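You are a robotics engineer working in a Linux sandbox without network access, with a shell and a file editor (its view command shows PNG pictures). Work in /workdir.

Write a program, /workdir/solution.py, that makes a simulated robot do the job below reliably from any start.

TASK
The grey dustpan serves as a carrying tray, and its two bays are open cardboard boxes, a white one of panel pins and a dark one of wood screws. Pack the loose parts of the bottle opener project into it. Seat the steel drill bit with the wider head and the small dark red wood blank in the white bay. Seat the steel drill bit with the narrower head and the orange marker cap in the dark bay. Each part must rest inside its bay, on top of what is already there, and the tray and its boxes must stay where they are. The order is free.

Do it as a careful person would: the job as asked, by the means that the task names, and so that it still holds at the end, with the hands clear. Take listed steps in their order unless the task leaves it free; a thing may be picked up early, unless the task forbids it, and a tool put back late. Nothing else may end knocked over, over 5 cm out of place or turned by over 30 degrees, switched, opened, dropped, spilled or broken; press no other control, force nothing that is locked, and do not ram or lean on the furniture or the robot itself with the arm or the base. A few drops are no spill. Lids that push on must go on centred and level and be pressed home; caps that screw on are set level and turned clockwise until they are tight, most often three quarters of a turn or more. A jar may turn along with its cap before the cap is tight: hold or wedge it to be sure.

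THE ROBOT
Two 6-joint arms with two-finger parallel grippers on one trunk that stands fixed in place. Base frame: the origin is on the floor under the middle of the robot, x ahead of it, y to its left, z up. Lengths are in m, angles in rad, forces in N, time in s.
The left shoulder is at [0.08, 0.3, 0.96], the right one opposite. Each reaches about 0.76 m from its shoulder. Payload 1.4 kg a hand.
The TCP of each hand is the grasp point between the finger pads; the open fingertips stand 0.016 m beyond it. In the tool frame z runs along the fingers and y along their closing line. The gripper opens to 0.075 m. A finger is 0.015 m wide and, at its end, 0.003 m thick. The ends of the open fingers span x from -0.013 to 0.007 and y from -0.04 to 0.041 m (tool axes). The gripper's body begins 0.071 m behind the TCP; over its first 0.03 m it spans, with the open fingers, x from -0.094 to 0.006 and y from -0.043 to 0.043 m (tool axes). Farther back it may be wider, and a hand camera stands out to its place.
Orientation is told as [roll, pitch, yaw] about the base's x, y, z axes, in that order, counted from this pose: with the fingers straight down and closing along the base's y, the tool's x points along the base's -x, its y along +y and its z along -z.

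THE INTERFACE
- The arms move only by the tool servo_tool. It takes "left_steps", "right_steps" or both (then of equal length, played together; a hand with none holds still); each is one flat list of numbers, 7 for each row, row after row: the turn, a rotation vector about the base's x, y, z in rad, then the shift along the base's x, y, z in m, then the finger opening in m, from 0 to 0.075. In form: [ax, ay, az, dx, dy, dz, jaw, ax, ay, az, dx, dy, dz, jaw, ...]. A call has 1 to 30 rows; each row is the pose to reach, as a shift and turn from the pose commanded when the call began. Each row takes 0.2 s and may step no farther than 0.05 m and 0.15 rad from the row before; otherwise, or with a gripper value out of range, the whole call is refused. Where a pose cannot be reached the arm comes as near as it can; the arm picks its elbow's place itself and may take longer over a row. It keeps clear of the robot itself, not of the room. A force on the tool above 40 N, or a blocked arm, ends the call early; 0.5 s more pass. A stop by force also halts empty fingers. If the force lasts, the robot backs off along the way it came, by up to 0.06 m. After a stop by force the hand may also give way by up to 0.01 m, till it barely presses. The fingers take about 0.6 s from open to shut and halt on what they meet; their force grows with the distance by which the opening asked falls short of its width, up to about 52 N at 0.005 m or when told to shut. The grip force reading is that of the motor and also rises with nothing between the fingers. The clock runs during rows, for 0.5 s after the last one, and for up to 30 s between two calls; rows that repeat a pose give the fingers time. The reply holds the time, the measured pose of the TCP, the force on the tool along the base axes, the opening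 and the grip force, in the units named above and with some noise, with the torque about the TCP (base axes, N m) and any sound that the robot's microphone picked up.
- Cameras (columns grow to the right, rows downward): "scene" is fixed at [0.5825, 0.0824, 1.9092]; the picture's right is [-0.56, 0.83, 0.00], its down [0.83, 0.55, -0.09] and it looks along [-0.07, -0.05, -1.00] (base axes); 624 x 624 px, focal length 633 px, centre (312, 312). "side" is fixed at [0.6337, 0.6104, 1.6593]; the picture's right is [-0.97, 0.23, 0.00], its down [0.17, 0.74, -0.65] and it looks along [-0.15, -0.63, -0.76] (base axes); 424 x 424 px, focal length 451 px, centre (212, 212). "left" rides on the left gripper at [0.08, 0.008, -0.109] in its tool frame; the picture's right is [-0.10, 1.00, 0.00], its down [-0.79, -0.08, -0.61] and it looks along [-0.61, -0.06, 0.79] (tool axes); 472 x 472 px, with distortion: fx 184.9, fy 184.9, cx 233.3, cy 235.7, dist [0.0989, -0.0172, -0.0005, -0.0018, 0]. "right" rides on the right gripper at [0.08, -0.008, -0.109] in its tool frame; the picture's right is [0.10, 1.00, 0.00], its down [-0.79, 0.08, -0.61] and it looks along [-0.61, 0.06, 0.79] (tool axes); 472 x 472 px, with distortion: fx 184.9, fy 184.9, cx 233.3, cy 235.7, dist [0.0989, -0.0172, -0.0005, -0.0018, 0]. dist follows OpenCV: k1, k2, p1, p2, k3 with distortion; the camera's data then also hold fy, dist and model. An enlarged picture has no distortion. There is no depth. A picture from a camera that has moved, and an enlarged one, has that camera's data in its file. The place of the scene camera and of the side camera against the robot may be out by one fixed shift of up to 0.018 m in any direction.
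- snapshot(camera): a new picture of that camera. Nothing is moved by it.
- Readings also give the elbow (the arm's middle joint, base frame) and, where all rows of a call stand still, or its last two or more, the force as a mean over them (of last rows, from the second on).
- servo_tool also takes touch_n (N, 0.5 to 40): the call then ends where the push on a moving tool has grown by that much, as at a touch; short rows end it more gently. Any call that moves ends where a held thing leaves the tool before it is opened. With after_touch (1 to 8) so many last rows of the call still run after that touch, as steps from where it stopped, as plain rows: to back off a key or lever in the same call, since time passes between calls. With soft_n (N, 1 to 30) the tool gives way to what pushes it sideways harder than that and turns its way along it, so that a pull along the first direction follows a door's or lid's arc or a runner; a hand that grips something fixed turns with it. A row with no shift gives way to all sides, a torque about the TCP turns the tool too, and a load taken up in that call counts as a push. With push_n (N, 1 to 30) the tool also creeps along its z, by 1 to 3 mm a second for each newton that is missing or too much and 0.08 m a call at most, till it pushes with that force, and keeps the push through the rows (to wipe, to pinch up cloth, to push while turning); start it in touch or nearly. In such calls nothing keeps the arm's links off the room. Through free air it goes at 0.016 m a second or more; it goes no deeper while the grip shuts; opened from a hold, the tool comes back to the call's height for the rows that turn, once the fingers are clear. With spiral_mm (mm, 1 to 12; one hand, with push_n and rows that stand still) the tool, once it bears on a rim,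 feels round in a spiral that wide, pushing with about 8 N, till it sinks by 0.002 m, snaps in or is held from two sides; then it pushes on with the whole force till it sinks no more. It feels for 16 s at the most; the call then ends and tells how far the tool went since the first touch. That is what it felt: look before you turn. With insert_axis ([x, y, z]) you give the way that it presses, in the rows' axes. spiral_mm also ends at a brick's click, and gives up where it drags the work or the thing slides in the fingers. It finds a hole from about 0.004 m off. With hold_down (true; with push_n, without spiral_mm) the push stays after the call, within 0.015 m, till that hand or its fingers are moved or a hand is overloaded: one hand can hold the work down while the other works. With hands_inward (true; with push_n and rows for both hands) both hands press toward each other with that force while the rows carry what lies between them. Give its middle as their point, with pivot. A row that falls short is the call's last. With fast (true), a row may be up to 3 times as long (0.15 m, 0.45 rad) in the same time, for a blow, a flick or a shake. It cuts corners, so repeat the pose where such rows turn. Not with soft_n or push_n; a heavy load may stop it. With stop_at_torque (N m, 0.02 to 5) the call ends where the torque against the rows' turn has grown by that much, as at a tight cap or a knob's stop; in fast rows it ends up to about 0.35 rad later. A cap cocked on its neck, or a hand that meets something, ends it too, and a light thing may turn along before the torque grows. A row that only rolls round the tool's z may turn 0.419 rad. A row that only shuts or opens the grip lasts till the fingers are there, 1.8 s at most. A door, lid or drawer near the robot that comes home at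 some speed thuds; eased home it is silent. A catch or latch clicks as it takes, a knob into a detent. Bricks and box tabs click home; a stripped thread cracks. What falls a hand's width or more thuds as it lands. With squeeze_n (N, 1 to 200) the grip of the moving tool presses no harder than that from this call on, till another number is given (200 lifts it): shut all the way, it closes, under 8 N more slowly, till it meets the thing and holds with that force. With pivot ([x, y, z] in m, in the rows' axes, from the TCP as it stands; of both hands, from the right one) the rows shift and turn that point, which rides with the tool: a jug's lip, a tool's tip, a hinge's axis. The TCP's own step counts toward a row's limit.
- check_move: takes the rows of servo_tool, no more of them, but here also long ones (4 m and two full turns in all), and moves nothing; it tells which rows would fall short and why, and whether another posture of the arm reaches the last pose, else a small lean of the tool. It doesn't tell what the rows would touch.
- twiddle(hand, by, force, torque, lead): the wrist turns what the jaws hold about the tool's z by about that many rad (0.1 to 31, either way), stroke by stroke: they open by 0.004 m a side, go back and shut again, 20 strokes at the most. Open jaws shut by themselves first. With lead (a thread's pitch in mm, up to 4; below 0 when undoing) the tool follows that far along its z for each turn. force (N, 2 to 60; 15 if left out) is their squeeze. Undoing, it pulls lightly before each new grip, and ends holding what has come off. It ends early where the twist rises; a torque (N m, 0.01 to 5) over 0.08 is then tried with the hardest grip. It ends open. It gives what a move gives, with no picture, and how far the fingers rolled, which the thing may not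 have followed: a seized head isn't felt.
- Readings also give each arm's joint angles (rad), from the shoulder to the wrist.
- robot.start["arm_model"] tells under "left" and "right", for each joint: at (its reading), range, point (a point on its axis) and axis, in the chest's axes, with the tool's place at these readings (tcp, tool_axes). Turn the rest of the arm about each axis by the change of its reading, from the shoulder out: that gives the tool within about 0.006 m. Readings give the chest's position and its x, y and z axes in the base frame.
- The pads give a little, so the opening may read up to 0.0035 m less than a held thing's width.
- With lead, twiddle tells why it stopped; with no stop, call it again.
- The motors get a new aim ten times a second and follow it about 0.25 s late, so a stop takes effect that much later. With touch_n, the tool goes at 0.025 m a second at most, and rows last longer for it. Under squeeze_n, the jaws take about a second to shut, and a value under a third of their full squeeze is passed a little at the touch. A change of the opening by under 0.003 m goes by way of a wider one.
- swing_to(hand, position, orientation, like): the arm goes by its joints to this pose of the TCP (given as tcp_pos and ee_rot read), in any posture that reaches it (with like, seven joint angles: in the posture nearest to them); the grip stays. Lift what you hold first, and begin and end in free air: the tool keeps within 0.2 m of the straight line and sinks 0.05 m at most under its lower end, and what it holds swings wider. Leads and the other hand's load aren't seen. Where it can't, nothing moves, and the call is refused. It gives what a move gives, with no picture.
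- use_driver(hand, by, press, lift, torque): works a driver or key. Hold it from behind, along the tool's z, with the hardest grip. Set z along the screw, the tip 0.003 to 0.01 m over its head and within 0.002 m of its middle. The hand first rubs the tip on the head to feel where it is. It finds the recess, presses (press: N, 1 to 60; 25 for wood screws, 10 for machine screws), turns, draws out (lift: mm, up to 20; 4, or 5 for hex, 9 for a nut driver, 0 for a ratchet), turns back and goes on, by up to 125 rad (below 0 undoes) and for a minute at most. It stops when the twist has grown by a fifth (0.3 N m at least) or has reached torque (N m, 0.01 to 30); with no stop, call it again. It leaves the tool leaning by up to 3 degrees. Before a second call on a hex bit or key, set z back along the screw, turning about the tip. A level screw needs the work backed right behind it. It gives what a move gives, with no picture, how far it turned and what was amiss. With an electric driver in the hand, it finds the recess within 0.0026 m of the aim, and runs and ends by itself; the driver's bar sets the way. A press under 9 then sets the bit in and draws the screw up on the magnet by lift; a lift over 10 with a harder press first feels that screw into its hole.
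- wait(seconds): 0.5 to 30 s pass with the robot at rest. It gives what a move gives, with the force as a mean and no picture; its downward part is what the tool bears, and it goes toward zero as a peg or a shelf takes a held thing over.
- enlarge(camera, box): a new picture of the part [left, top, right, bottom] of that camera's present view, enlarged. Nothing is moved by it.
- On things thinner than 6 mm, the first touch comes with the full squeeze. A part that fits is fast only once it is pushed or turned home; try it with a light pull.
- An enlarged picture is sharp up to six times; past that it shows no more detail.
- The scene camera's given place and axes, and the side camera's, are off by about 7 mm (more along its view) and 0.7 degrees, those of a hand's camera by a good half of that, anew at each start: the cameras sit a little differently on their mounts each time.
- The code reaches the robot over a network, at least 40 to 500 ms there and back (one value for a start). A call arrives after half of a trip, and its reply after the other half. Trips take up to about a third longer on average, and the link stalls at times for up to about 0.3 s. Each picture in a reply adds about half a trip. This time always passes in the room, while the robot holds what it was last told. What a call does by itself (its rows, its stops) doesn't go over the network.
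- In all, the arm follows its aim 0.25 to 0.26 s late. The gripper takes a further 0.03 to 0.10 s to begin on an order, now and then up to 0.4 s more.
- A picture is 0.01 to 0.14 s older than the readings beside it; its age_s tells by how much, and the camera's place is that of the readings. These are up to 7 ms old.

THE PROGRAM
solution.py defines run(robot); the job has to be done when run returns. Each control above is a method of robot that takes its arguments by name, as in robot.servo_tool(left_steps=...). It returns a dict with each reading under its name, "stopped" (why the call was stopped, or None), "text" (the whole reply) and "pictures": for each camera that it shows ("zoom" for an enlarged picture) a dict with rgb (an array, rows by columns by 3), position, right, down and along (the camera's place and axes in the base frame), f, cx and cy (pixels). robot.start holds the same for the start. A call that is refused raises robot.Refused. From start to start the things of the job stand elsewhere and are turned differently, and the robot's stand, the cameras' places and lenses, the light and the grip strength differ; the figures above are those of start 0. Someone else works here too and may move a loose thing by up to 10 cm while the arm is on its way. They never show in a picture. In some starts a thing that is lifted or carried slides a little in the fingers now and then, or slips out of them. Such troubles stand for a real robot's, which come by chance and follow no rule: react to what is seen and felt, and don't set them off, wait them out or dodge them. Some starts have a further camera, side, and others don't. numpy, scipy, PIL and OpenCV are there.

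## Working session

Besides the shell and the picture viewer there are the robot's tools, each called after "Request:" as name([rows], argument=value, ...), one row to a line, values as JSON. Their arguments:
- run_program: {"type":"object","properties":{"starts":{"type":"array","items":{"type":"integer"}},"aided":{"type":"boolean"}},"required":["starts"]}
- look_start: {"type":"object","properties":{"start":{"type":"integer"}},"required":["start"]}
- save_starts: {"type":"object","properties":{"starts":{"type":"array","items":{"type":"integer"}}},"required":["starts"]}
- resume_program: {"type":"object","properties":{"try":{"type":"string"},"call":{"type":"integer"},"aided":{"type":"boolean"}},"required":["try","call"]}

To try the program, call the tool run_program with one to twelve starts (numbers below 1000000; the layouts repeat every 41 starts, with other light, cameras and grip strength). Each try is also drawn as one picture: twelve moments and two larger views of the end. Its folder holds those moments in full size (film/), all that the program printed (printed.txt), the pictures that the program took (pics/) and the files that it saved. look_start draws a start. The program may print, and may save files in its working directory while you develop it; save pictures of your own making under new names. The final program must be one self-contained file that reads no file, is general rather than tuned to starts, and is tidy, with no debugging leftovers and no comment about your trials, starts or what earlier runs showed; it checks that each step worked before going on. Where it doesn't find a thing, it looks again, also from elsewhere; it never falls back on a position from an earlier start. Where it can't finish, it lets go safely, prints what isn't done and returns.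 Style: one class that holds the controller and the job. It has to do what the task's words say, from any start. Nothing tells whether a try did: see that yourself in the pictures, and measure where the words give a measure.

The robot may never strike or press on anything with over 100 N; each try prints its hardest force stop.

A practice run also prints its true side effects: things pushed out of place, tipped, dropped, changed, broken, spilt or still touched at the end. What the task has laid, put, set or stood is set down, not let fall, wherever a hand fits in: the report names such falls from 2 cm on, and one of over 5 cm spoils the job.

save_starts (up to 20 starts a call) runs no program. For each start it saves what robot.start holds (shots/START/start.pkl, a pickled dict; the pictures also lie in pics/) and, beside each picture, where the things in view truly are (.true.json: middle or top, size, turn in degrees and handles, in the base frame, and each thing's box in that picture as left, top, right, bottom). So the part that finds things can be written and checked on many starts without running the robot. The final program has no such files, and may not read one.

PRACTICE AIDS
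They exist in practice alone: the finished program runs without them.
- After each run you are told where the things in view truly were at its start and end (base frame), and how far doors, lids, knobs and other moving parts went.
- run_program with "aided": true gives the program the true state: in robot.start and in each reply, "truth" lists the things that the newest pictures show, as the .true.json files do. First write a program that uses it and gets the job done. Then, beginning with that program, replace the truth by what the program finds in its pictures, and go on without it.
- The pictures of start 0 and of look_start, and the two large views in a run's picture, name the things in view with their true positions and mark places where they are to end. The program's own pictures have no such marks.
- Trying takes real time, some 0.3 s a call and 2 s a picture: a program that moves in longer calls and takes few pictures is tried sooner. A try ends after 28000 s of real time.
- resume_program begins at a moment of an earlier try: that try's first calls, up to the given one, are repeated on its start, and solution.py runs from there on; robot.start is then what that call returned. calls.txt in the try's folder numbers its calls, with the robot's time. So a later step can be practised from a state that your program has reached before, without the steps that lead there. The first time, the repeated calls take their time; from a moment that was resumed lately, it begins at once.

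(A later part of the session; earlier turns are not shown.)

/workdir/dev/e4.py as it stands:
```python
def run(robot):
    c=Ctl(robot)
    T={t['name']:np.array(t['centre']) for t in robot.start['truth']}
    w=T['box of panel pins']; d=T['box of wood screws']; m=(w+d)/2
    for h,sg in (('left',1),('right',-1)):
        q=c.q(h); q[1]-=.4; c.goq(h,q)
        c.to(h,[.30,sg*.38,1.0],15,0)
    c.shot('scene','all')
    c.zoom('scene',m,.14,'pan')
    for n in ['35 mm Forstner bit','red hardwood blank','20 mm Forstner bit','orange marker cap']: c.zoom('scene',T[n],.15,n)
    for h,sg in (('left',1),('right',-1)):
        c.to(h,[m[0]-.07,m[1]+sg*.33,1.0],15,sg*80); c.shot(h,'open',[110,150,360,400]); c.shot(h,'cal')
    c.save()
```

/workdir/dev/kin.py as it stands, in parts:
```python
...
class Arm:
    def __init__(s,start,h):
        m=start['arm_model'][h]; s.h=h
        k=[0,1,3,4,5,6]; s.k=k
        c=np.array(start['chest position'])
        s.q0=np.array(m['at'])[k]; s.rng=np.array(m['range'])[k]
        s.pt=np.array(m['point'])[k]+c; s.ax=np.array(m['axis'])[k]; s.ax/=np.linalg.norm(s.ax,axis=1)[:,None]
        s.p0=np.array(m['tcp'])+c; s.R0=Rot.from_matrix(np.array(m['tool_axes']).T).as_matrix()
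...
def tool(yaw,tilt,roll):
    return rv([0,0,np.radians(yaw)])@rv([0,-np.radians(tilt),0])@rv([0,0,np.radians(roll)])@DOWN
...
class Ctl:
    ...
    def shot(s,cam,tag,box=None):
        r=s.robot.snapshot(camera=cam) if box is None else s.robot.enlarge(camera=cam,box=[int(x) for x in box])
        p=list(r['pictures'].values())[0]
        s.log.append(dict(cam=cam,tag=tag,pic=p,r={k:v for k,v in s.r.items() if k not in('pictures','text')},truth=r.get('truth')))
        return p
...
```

View /workdir/dev/t.png

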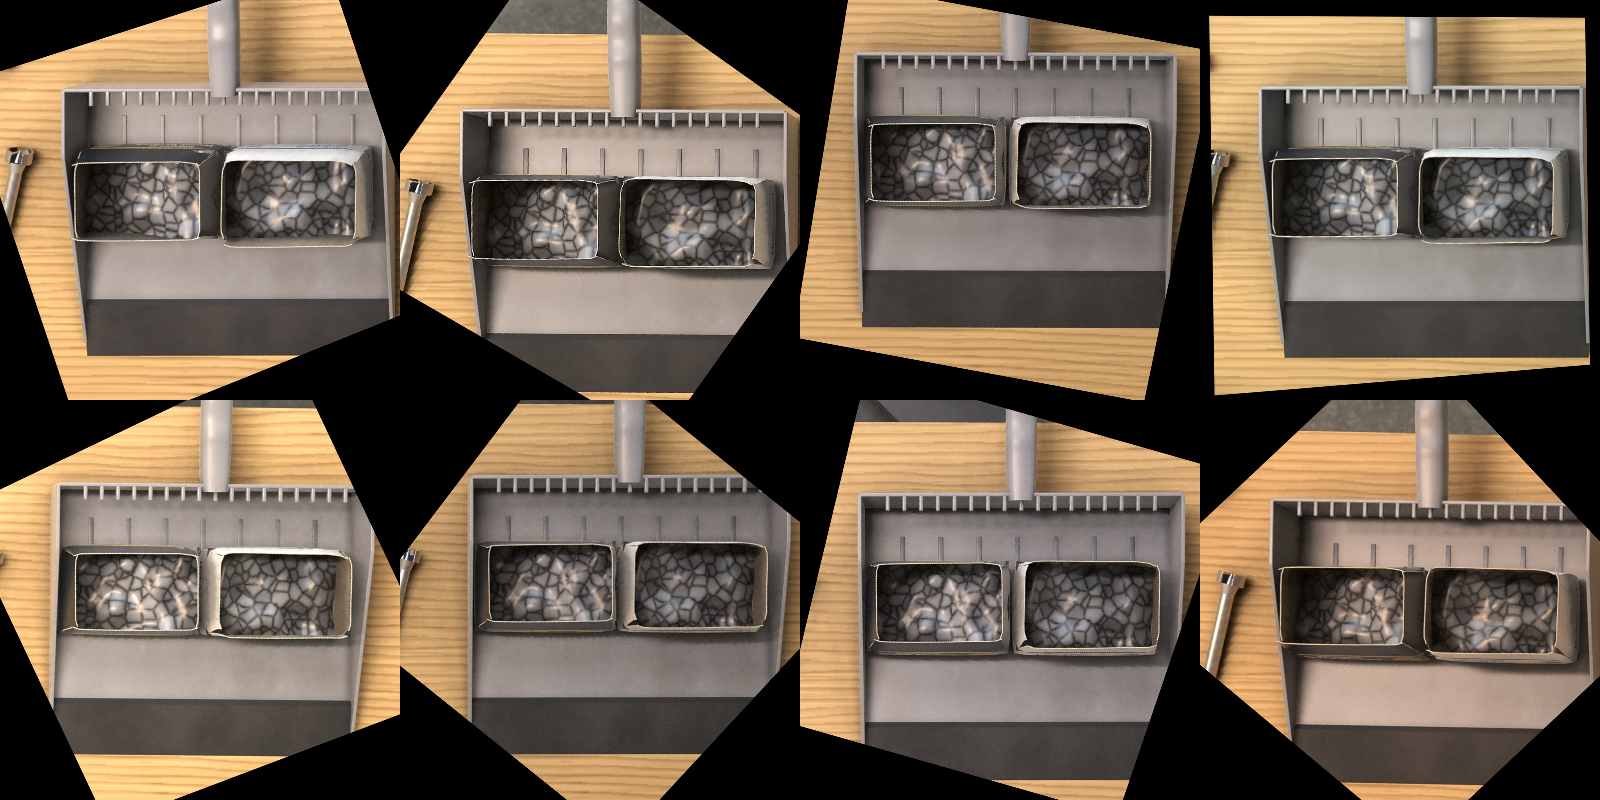

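```bash
cd /workdir && mkdir -p dev/src && cat > dev/src/a_head.py <<'E'
"""Packs two drill bits, a wood blank and a marker cap into the two boxes in the dustpan.

The scene camera gives a map of the bench: its wood grain, the tray, the bays and the parts.
Each hand finds its true pose on that map by matching the grain in its own camera. Grasp and
release are planned together against a height map, and every step is checked before the next.
Lengths are in m, angles in rad; a pose is a position and a rotation matrix.
"""
from types import SimpleNamespace as Record

import cv2
import numpy as np
from scipy import ndimage
from scipy.spatial.transform import Rotation

X, Y, Z = np.eye(3)
DOWN = np.diag([-1.0, 1.0, -1.0])
HANDS = {"left": 1, "right": -1}
JAW_OPEN = 0.075
FINGERTIP = 0.016
JOINT_PLAY = np.array([0.003, 0.011, 0.003, 0.004, 0.004, 0.004])

BENCH = 0.900
RIM = BENCH + 0.055
FILL = BENCH + 0.018
TRAY_HALF = np.array([0.105, 0.121])
MAP_ORIGIN = np.array([0.15, -0.80])
MAP_SIZE = np.array([0.90, 1.60])
GRAIN_CELL = 0.0005
CELL = 0.001

# A part lies along its own x, head forward; a piece is (from, to, half width).
PARTS = {
    "wide drill bit": dict(
        bay="white", colour="steel", square=False, balance=0.016, hold=(-0.030, 0.012),
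        pieces=[(-0.0455, 0.0275, 0.005), (0.0275, 0.0425, 0.0175), (0.0425, 0.0455, 0.001)]),
    "wood blank": dict(
        bay="white", colour="red", square=True, balance=0.0, hold=(-0.018, 0.018),
        pieces=[(-0.028, 0.028, 0.0108)]),
    "narrow drill bit": dict(
        bay="dark", colour="steel", square=False, balance=0.005, hold=(-0.030, 0.015),
        pieces=[(-0.0455, 0.0315, 0.005), (0.0315, 0.0425, 0.010), (0.0425, 0.0455, 0.001)]),
    "marker cap": dict(
        bay="dark", colour="orange", square=False, balance=0.0, hold=(-0.016, 0.016),
        pieces=[(-0.026, 0.026, 0.0068)]),
}


def rotation(vector):
    vector = np.asarray(vector, float)
    return Rotation.from_rotvec(vector.reshape(-1, 3)).as_matrix().reshape(*vector.shape, 3)


def about(axis, angle):
    return rotation(np.multiply.outer(angle, axis))


def turn_between(start, end):
    return Rotation.from_matrix(end @ inverse(start)).as_rotvec()


def inverse(rot):
    return np.swapaxes(rot, -1, -2)


def turned(rot, vector):
    return (rot @ np.asarray(vector)[..., None])[..., 0]


def placed(points, pos, rot):
    """Points of a body at one pose, or at each of many."""
    return points @ inverse(rot) + pos[..., None, :]


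def length(vector):
    return np.linalg.norm(vector, axis=-1)


def unit(vector):
    return vector / np.maximum(length(vector), 1e-9)[..., None]


def vectors(*parts):
    return np.stack(np.broadcast_arrays(*parts), axis=-1).astype(float)


def polyline(corners, step):
    corners = np.asarray(corners, float)
    return np.vstack([np.linspace(a, b, int(length(b - a) / step) + 1, endpoint=False)
                      for a, b in zip(corners, corners[1:])])


def over(value, limit):
    return np.maximum(value - limit, 0.0)


def ramp(value, low, high):
    return np.clip((value - low) / (high - low), 0.0, 1.0)


def blur(image, sigma):
    return cv2.GaussianBlur(image.astype(np.float32), (0, 0), sigma)


def disc(radius):
    return cv2.getStructuringElement(cv2.MORPH_ELLIPSE, (2 * int(round(radius)) + 1,) * 2)


def sample(image, pixels):
    """Bilinear values at (column, row) places; zero outside the image."""
    flat = np.clip(pixels, -9, 30000).reshape(-1, 2).astype(np.float32)
    padded = np.pad(flat, ((0, 1024 - len(flat) % 1024), (0, 0))).reshape(-1, 1024, 2)
    values = cv2.remap(np.asarray(image, np.float32), padded, None, cv2.INTER_LINEAR)
    values = values.reshape(-1, *image.shape[2:])[:len(flat)]
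    return values.reshape(pixels.shape[:-1] + image.shape[2:])


def search(cost, seeds, spread, size=300, rounds=10):
    """Least of cost, which rates many parameter rows at once, by a shrinking random search."""
    rng = np.random.default_rng(0)
    best = np.atleast_2d(np.asarray(seeds, float))
    costs = cost(best)
    for scale in np.geomspace(1.0, 0.03, rounds):
        a, b, c = best[rng.integers(len(best), size=(3, size))]
        trial = a + rng.normal(size=a.shape) * spread * scale
        trial += (b - c) * rng.choice([0.0, 0.6], (size, 1)) * (scale < 1.0)
        best, costs = np.vstack([best, trial]), np.r_[costs, cost(trial)]
        keep = np.argsort(costs)[:size // 10]
        best, costs = best[keep], costs[keep]
    return best[0], costs[0]


def view_of(picture):
    axes = np.array([picture["right"], picture["down"], picture["along"]]).T
    return Record(pos=np.array(picture["position"], float),
                  rot=Rotation.from_matrix(axes).as_matrix(),
                  focal=np.array([picture["f"], picture.get("fy", picture["f"])]),
                  centre=np.array([picture["cx"], picture["cy"]]) - 0.5,
                  dist=picture.get("dist"), rgb=np.asarray(picture["rgb"], np.float32))


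def project(view, points):
    local = (points - view.pos) @ view.rot
    depth = np.maximum(local[..., 2], 1e-4)
    x, y = np.clip(local[..., 0] / depth, -3, 3), np.clip(local[..., 1] / depth, -3, 3)
    if view.dist is not None:
        k1, k2, p1, p2, k3 = view.dist
        r = np.minimum(x * x + y * y, 3.0)
        gain = 1 + r * (k1 + r * (k2 + r * k3))
        x, y = (x * gain + 2 * p1 * x * y + p2 * (r + 2 * x * x),
                y * gain + p1 * (r + 2 * y * y) + 2 * p2 * x * y)
    return view.centre + view.focal * vectors(x, y)


def to_level(eye, rays, level=BENCH):
    """Rays from the eye, stretched down to a level."""
    return rays * ((level - eye[2]) / np.minimum(rays[..., 2], -1e-4))[..., None]


def grid(xs, ys, z):
    return vectors(xs[:, None], ys[None, :], z)


def map_grid(cell, z):
    xs, ys = (o + cell * np.arange(round(s / cell)) for o, s in zip(MAP_ORIGIN, MAP_SIZE))
    return grid(xs, ys, z)


def map_pixels(points, cell):
    return ((points[..., :2] - MAP_ORIGIN) / cell)[..., ::-1]


def brightness(rgb):
    return np.log(rgb.mean(axis=-1) + 8)


def colours(rgb):
    """How well each pixel fits each material, 0 to 1, judged against the tint of the wood."""
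    level = np.log(blur(rgb, 1.0) + 4)
    red, yellow = level[..., 0] - level[..., 1], level[..., 1] - level[..., 2]
    wooden = (yellow > 0.25) & (red > 0.08) & (red < 0.5)
    known = wooden.mean() > 0.03
    red = red - (np.median(red[wooden]) if known else 0.25)
    yellow = yellow - (np.median(yellow[wooden]) if known else 0.42)
    plain = ramp(red, 0.22, 0.12)
    return {"wood": plain * ramp(red, -0.16, -0.10) * ramp(yellow, -0.20, -0.10),
            "steel": plain * ramp(yellow, -0.04, -0.18),
            "red": (1 - plain) * ramp(yellow, 0.02, -0.08),
            "orange": ramp(red, 0.20, 0.40) * ramp(yellow, -0.10, 0.02)}


def grain(rgb, mask, cell):
    """The wood's fine pattern within the mask, free of light and shade."""
    mask = mask.astype(np.float32)

    def mean(values, radius):
        return blur(values * mask, radius / cell) / np.maximum(blur(mask, radius / cell), 1e-3)

    level = brightness(rgb)
    detail = (mean(level, 0.0006) - mean(level, 0.003)) * mask
    return detail / np.sqrt(mean(detail ** 2, 0.008) + 0.012 ** 2)


def resting_pose(part, x, y, yaw, floor=BENCH):
    tail, _, thin = part.pieces[0]
    neck, _, thick = max(part.pieces, key=lambda piece: piece[2])
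    pitch = (thick - thin) / max(neck - tail, 1e-3)
    return vectors(x, y, floor + thin - tail * pitch), about(Z, yaw) @ about(Y, -pitch)


def surface(part, pieces=None):
    """Points on a part's surface, in its own frame."""
    rings = []
    for start, end, half in pieces or part.pieces:
        angle = np.linspace(0, 2 * np.pi, 16 if half > 0.008 else 8, endpoint=False)
        ring = vectors(0, np.cos(angle), np.sin(angle))
        ring *= half / (np.abs(ring).max(axis=1, keepdims=True) if part.square else 1)
        rings += [ring + X * s for s in np.linspace(start, end, int((end - start) / 0.007) + 2)]
    return np.vstack(rings)


def outline(part, pos, axis, eye):
    """Silhouette points of a part seen from the eye, with outward normals, for many poses."""
    pos, axis = pos[:, None], axis[:, None]
    sight = unit(pos - eye)
    side = unit(np.cross(axis, sight))
    ahead, top = np.cross(sight, side), np.cross(axis, side)
    top = top * np.sign((top * ahead).sum(axis=-1, keepdims=True))
    points, normals = [], []
    pieces = part.pieces[:2]
    for index, (start, end, half) in enumerate(pieces):
        along = np.arange(start + 0.002, end - 0.001, 0.003)[:, None]
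        arc = np.linspace(-1.2, 1.2, int(half / 0.0012) + 4)[:, None]
        for sign, face in ((-1, start), (1, end)):
            points.append(pos + along * axis + sign * half * side)
            normals.append(sign * side + 0 * along)
            if sign < 0 or index == len(pieces) - 1:
                points.append(pos + face * axis
                              + half * (np.sin(arc) * side + sign * np.cos(arc) * top))
                slant = (top * ahead).sum(axis=-1, keepdims=True)
                normals.append(unit(slant * np.sin(arc) * side + sign * np.cos(arc) * ahead))
    return np.concatenate(points, axis=1), np.concatenate(normals, axis=1)


def finger_section(z):
    """Least and greatest x of a finger, and its thickness, at this z of the tool."""
    return (np.interp(z, [-0.056, -0.050, -0.038, FINGERTIP], [-0.094, -0.090, -0.058, -0.007]),
            np.interp(z, [-0.060, FINGERTIP], [0.009, 0.007]),
            np.interp(z, [-0.060, -0.030, -0.017, -0.010, 0.0, FINGERTIP],
                      [0.028, 0.0148, 0.0095, 0.0072, 0.0055, 0.003]))


E
cat > dev/src/d_scene.py <<'E'
    # ------------------------------------------------------------------ the scene

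    def snapshot(self, camera):
        return view_of(self.robot.snapshot(camera=camera)["pictures"][camera])

    def enlarge(self, camera, middle, half):
        size = self.robot.start["pictures"][camera]["rgb"].shape[0]
        half = int(min(half, size // 2))
        u, v = (int(value) for value in np.clip(middle, half, size - half))
        reply = self.robot.enlarge(camera=camera, box=[u - half, v - half, u + half, v + half])
        return view_of(reply["pictures"]["zoom"])

    def close_up(self, point, reach, camera="scene"):
        """An enlarged picture from a fixed camera that reaches this far around the point."""
        whole = view_of(self.robot.start["pictures"][camera])
        half = reach * whole.focal[0] / ((point - whole.pos) @ whole.rot[:, 2])
        return self.enlarge(camera, project(whole, point), half)

    def learn_grain(self, view):
        """Adds the bare wood in a scene picture to the map."""
        ground = map_grid(GRAIN_CELL * 20, BENCH)
        rows, columns = np.nonzero(sample(np.ones(view.rgb.shape[:2]), project(view, ground)))
        if len(rows) == 0:
            return
        window = np.s_[rows.min() * 20:rows.max() * 20 + 20,
                       columns.min() * 20:columns.max() * 20 + 20]
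        xs, ys = (o + GRAIN_CELL * np.arange(w.start, w.stop) for o, w in zip(MAP_ORIGIN, window))
        pixels = project(view, grid(xs, ys, BENCH))
        wood = (sample(colours(view.rgb)["wood"], pixels) > 0.5).astype(np.uint8)
        wood = cv2.erode(cv2.medianBlur(wood, 5), disc(6))
        pattern = grain(sample(view.rgb, pixels), wood, GRAIN_CELL)
        layers = np.dstack([pattern, *np.gradient(pattern, GRAIN_CELL), wood])
        wood = cv2.erode(wood, disc(1)) > 0
        self.grain_count[window] += wood
        share = (wood / np.maximum(self.grain_count[window], 1))[..., None]
        self.grain_map[window] += share * (layers - self.grain_map[window])

    def find_tray(self, view):
        """The dustpan's pose, with x toward its lip, or None."""
        grey = 1 - colours(view.rgb)["wood"]
        ground = map_grid(0.002, BENCH + 0.02)
        mask = (sample(grey, project(view, ground)) > 0.5).astype(np.uint8)
        mask = cv2.morphologyEx(cv2.medianBlur(mask, 7), cv2.MORPH_OPEN, disc(15))
        boxes = [cv2.minAreaRect(contour) for contour in
                 cv2.findContours(mask, cv2.RETR_EXTERNAL, cv2.CHAIN_APPROX_SIMPLE)[0]]
        misfit = [np.abs(np.sort(box[1]) * 0.001 - TRAY_HALF).max() for box in boxes]
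        if not boxes or min(misfit) > 0.03:
            return None
        middle, _, angle = boxes[np.argmin(misfit)]
        pos = np.r_[MAP_ORIGIN + 0.002 * np.array(middle[::-1]), BENCH]
        a, b = TRAY_HALF
        yaws = np.radians(np.arange(0, 360, 90) - angle)
        lip = placed(polyline([[a - 0.02, -0.08, 0], [a - 0.02, 0.08, 0]], 0.005),
                     pos, about(Z, yaws))
        yaw = yaws[sample(brightness(view.rgb), project(view, lip)).mean(axis=1).argmin()]
        high = RIM - BENCH
        edges = np.vstack([
            polyline([[a, b, 0], [-a, b, 0], [-a, -b, 0], [a, -b, 0], [a, b, 0]], 0.005),
            polyline([[a, b, 0], [-0.06, b, high], [-a, b, high], [-a, -b, high],
                      [-0.06, -b, high], [a, -b, 0]], 0.005)])
        outward = 0.003 * np.sign(edges) * (np.abs(edges) > [a - 1e-6, b - 1e-6, 1])

        def cost(trial):
            pose = vectors(trial[:, 0], trial[:, 1], BENCH), about(Z, trial[:, 2])
            inner, outer = (sample(grey, project(view, placed(edges + side * outward, *pose)))
                            for side in (-1, 1))
            return (outer - inner).mean(axis=1)

        (x, y, yaw), fit = search(cost, [*pos[:2], yaw], [0.008, 0.008, 0.06])
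        return Record(pos=np.array([x, y, BENCH]), rot=about(Z, yaw)) if fit < -0.25 else None

    def find_bays(self, view):
        """The two boxes' openings, found by the pale cut edge of the card, or None."""
        level = brightness(blur(view.rgb, 0.6))
        step = 0.00025
        offsets = np.arange(-280, 281) * step
        bays = []
        for side in (-1, 1):
            guess = self.tray.pos + self.tray.rot @ [-0.025, side * 0.057, RIM - BENCH]
            fits = []
            for yaw in np.radians(np.arange(-6, 6.1, 0.75)):
                rot = self.tray.rot @ about(Z, yaw + np.pi / 2)
                flat = sample(level, project(view, guess + grid(offsets, offsets, 0) @ rot.T))
                ends = self.edge_pair(flat[:, np.abs(offsets) < 0.017], offsets, 0.087, 0.104)
                sides = self.edge_pair(flat[np.abs(offsets) < 0.032].T, offsets, 0.053, 0.068)
                middle, half, strength = np.array([ends, sides]).T
                fits.append(Record(pos=guess + rot @ [*middle, 0], rot=rot, half=half,
                                   strength=strength))
            bay = max(fits, key=lambda fit: fit.strength.sum())
            walls = [polyline([[*(bay.half + 0.0025) * a, 0], [*(bay.half + 0.0025) * b, 0]], 0.002)
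                     for a, b in (([-0.7, 1], [0.7, 1]), ([-0.7, -1], [0.7, -1]),
                                  ([1, -0.7], [1, 0.7]), ([-1, -0.7], [-1, 0.7]))]
            facing = [unit(wall.mean(axis=0)) @ bay.rot.T @ unit(view.pos - bay.pos)
                      for wall in walls]
            seen = np.vstack([walls[index] for index in np.argsort(facing)[-2:]]) - 0.004 * Z
            bay.shade = sample(level, project(view, placed(seen, bay.pos, bay.rot))).mean()
            bays.append(bay)
        if min(bay.strength.min() for bay in bays) < 0.15:
            return None
        return dict(zip(("dark", "white"), sorted(bays, key=lambda bay: bay.shade)))

    @staticmethod
    def edge_pair(strip, offsets, least, most):
        """Middle, half distance and strength of two bright lines with shade between them."""
        lines = []
        for inward in (5, -5):
            rise = strip - np.roll(strip, -inward, axis=0)
            ridge = rise + 0.7 * np.minimum(rise, strip - np.roll(strip, inward, axis=0))
            lines.append(ndimage.gaussian_filter1d(np.clip(ridge, 0, 1.5).mean(axis=1), 1.0))
        gap = offsets[None, :] - offsets[:, None]
        score = np.sqrt(np.outer(*lines)) * (gap > least) * (gap < most)
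        low, high = offsets[list(np.unravel_index(score.argmax(), score.shape))]
        return (low + high) / 2, (high - low) / 2, score.max()

    def spot_part(self, part, view, likeness):
        """The likeliest places (x, y, yaw) of a part in a picture, the best first."""
        cell = 0.002
        flat = sample(likeness, project(view, map_grid(cell, BENCH + 0.01)))
        around = grid(*[np.arange(-28, 29) * cell] * 2, 0)
        yaws = np.radians(np.arange(0, 360, 8))
        scores = []
        for yaw in yaws:
            local = around @ about(Z, yaw)
            inside = np.any([(local[..., 0] > start) & (local[..., 0] < end)
                             & (np.abs(local[..., 1]) < half)
                             for start, end, half in part.pieces], axis=0).astype(np.float32)
            ring = cv2.dilate(inside, disc(4)) - cv2.dilate(inside, disc(1))
            scores.append(cv2.filter2D(flat, -1, inside / inside.sum() - ring / ring.sum()))
        score, turn = np.max(scores, axis=0), np.argmax(scores, axis=0)
        peaks = np.argwhere((score == cv2.dilate(score, disc(20))) & (score > 0.3))
        peaks = sorted(map(tuple, peaks), key=lambda peak: -score[peak])[:5]
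        return [(*(MAP_ORIGIN + cell * np.array(peak)), yaws[turn[peak]]) for peak in peaks]

    def likeness(self, part, view):
        """How much each pixel looks like the part's material."""
        shares = colours(view.rgb)
        if part.colour != "steel":
            return shares[part.colour]
        level = brightness(blur(view.rgb, view.focal[0] / 600))
        wood = np.median(level[shares["wood"] >= min(0.5, shares["wood"].max())])
        return shares["steel"] * ramp(level - wood, -1.1, -0.6)

    def outline_fit(self, part, view):
        """A function that rates, 0 to 1, how well the picture shows the part at many poses."""
        layers = np.dstack([colours(view.rgb)[part.colour], np.log(blur(view.rgb, 0.7) + 8)])

        def fit(pos, axis, gap):
            points, normals = outline(part, pos, axis, view.pos)
            step = (sample(layers, project(view, points - gap * normals))
                    - sample(layers, project(view, points + gap * normals)))
            if part.colour != "steel":
                return step[..., 0].mean(axis=1)
            edge = length(step[..., 1:])
            return (0.5 * step[..., 0] + 0.5 * edge / (edge + 0.3)).mean(axis=1)

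        return fit

    def fit_resting(self, part, view, guess, floor=BENCH):
        """The place (x, y, yaw) near the guess where the part lies, and how well it fits."""
        fit = self.outline_fit(part, view)
        fine = 0.001 if part.colour == "steel" else 0.004

        def cost(gap):
            def rate(trial):
                pos, rot = resting_pose(part, *trial.T, floor)
                return -(fit(pos, rot[..., 0], gap) + fit(pos, rot[..., 0], gap / 2)) / 2
            return rate

        results = []
        for flip in (0, np.pi)[:len(part.pieces)]:
            rough, _ = search(cost(0.004), np.add(guess, [0, 0, flip]), [0.006, 0.006, 0.12],
                              rounds=5)
            results.append(search(cost(fine), rough, [0.0015, 0.0015, 0.03], 150, 6))
        place, misfit = min(results, key=lambda result: result[1])
        return place, -misfit

E
cat > dev/t1.py <<'E'
import pickle,sys,time
src=open('dev/src/a_head.py').read()+'class P:\n'+open('dev/src/d_scene.py').read()
exec(src)
np.set_printoptions(suppress=True,linewidth=200)
ims=[]
for s in (1,6,7,8,9,11,13,17):
    D=pickle.load(open(f'runs/006_start{s}/log.pkl','rb'));L=D['log']
    T={t['name']:np.array(t['centre']) for t in D['start']['truth']}
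    p=P(); t0=time.time(); v=view_of(L[0]['pic']); p.tray=p.find_tray(v); off=p.tray.pos-T['dustpan']-[.066,0,0]
    B=p.find_bays(view_of(L[1]['pic']))
    print(s,np.round(off[:2]*1e3),np.round(np.degrees(turn_between(np.eye(3),p.tray.rot)[2]),1),*[(k,np.round((b.pos-p.tray.pos)@p.tray.rot*1e3,1)[:2].tolist(),np.round(b.half*2e3,1).tolist(),np.round(b.strength,2).tolist(),round(float(b.shade),2),round(float(np.degrees(turn_between(p.tray.rot,b.rot)[2])),1)) for k,b in B.items()])
    parts=[Record(name=k,**d) for k,d in PARTS.items()]
    for i,(part,n) in enumerate(zip(parts,['35 mm Forstner bit','red hardwood blank','20 mm Forstner bit','orange marker cap'])):
        sp=p.spot_part(part,v,p.likeness(part,v)); d=[np.hypot(*(np.array(x[:2])-(T[n]+off)[:2])) for x in sp]; k=np.argmin(d)
        z=view_of(L[2+i]['pic']); pl,f=p.fit_resting(part,z,sp[k]); o=p.fit_resting(parts[2-i],z,sp[k])[1] if i%2==0 else 0
        print('   ',part.name[:4],f'{k}/{len(sp)}',np.round((pl[:2]-(T[n]+off)[:2])*1e3,1),np.round(np.degrees(pl[2])%360),'fit %.2f %.2f'%(f,o),end='')
        pos,rot=resting_pose(part,*pl); a=np.arange(-.055,.055,.00025); b=np.arange(-.022,.022,.00025)
        im=np.ascontiguousarray(sample(z.rgb,project(z,pos+grid(a,b,0)@rot.T)).transpose(1,0,2)[...,::-1]).astype('u1')
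        for s0,s1,r in part.pieces:
            for u in (s0,s1):
                for w in (-r,r): cv2.circle(im,(int((u+.055)/.00025),int((w+.022)/.00025)),1,(0,255,0),-1)
        ims.append(im)
    print(' %.1fs'%(time.time()-t0))
cv2.imwrite('dev/t.png',np.vstack([np.hstack(ims[i:i+4]) for i in range(0,24,4)]))
E
python3 dev/t1.py
```

```text
1 [-0. 10.] 0.6 ('dark', [-27.6, -62.6], [93.2, 58.8], [0.73, 0.93], 4.34, 90.0) ('white', [-25.1, 50.8], [100.5, 65.0], [1.15, 0.59], 5.28, 89.2)
    wide 0/5 [-1.7  1.6] 149.0 fit 0.42 0.41    wood 0/1 [1.3 1.7] 70.0 fit 1.00 0.00    narr 0/5 [-0.5 -0. ] 166.0 fit 0.47 0.37    mark 0/1 [-1.3 -0.5] 89.0 fit 1.00 0.00 6.6s
6 [17.  9.] 0.0 ('dark', [-30.4, -63.9], [94.2, 59.3], [0.86, 1.16], 4.39, 90.0) ('white', [-27.8, 50.7], [101.8, 65.5], [1.12, 1.11], 4.44, 89.2)
    wide 0/5 [-2.9  4.2] 149.0 fit 0.45 0.45    wood 0/1 [2.3 5. ] 335.0 fit 1.00 0.00    narr 0/5 [-3.8 -1.5] 166.0 fit 0.49 0.40    mark 0/1 [-5.3  0.8] 270.0 fit 0.95 0.00 6.1s
7 [-37.   5.] -0.3 ('dark', [-19.1, -61.5], [93.2, 58.2], [1.27, 1.15], 4.56, 90.7) ('white', [-18.1, 51.4], [100.0, 63.5], [1.38, 0.8], 5.16, 89.3)
    wide 0/5 [7.2 0.1] 149.0 fit 0.50 0.48    wood 0/1 [9.7 2. ] 296.0 fit 0.96 0.00    narr 0/5 [6.2 0.9] 166.0 fit 0.45 0.35    mark 0/1 [5.7 1.7] 271.0 fit 0.90 0.00 6.1s
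8 [-11.   8.] 0.5 ('dark', [-20.1, -62.5], [93.5, 58.8], [1.0, 1.1], 4.38, 90.0) ('white', [-17.6, 51.0], [100.2, 64.5], [1.23, 0.7], 5.23, 89.2)
    wide 0/5 [5.7 1.4] 150.0 fit 0.43 0.42    wood 0/1 [ 9.2 -1.2] 271.0 fit 0.96 0.00    narr 0/5 [6.3 0.3] 166.0 fit 0.48 0.38    mark 0/1 [ 5.9 -1.1] 89.0 fit 1.00 0.00 5.6s
9 [-11.   6.] -0.1 ('dark', [-23.3, -59.5], [92.0, 57.5], [1.15, 1.03], 4.62, 90.0) ('white', [-20.4, 51.9], [98.5, 63.2], [0.77, 0.82], 5.41, 89.2)
    wide 0/5 [ 7.1 -2.1] 148.0 fit 0.41 0.48    wood 0/1 [ 6.9 -0.5] 298.0 fit 0.75 0.00    narr 0/5 [1.9 5.1] 166.0 fit 0.40 0.31    mark 0/1 [3.2 6.1] 90.0 fit 0.70 0.00 6.4s
11 [-18.  18.] 0.3 ('dark', [-23.6, -60.2], [92.5, 57.7], [1.15, 1.07], 4.3, 90.0) ('white', [-21.3, 52.0], [99.5, 64.0], [0.95, 1.0], 4.86, 89.3)
    wide 0/5 [ 3.1 -0.8] 149.0 fit 0.46 0.50    wood 0/1 [ 3.5 -0.6] 62.0 fit 0.94 0.00    narr 0/5 [1.5 3. ] 167.0 fit 0.41 0.34    mark 0/1 [4.  3.6] 91.0 fit 0.84 0.00 5.9s
13 [0. 7.] 1.1 ('dark', [-27.9, -57.8], [94.2, 59.2], [1.17, 1.09], 4.31, 89.2) ('white', [-23.9, 56.3], [101.2, 65.2], [1.19, 1.07], 4.89, 88.5)
    wide 0/5 [-1.7  6.4] 149.0 fit 0.43 0.49    wood 0/1 [3.6 5.9] 176.0 fit 0.97 0.00    narr 0/5 [-1.6  2.6] 167.0 fit 0.41 0.35    mark 0/1 [-3.2  2.5] 270.0 fit 0.83 0.00 5.4s
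17 [ 2. 13.] -1.2 ('dark', [-24.2, -63.1], [92.2, 58.0], [1.02, 1.18], 4.25, 90.8) ('white', [-22.8, 48.9], [99.2, 64.0], [1.09, 1.02], 4.93, 90.0)
    wide 0/5 [ 6.6 -0.3] 148.0 fit 0.41 0.41    wood 0/1 [ 8.5 -4.6] 248.0 fit 1.00 0.00    narr 0/5 [-1.2  2.3] 166.0 fit 0.47 0.37    mark 0/1 [-0.1  5.4] 269.0 fit 0.97 0.00 5.5s
```

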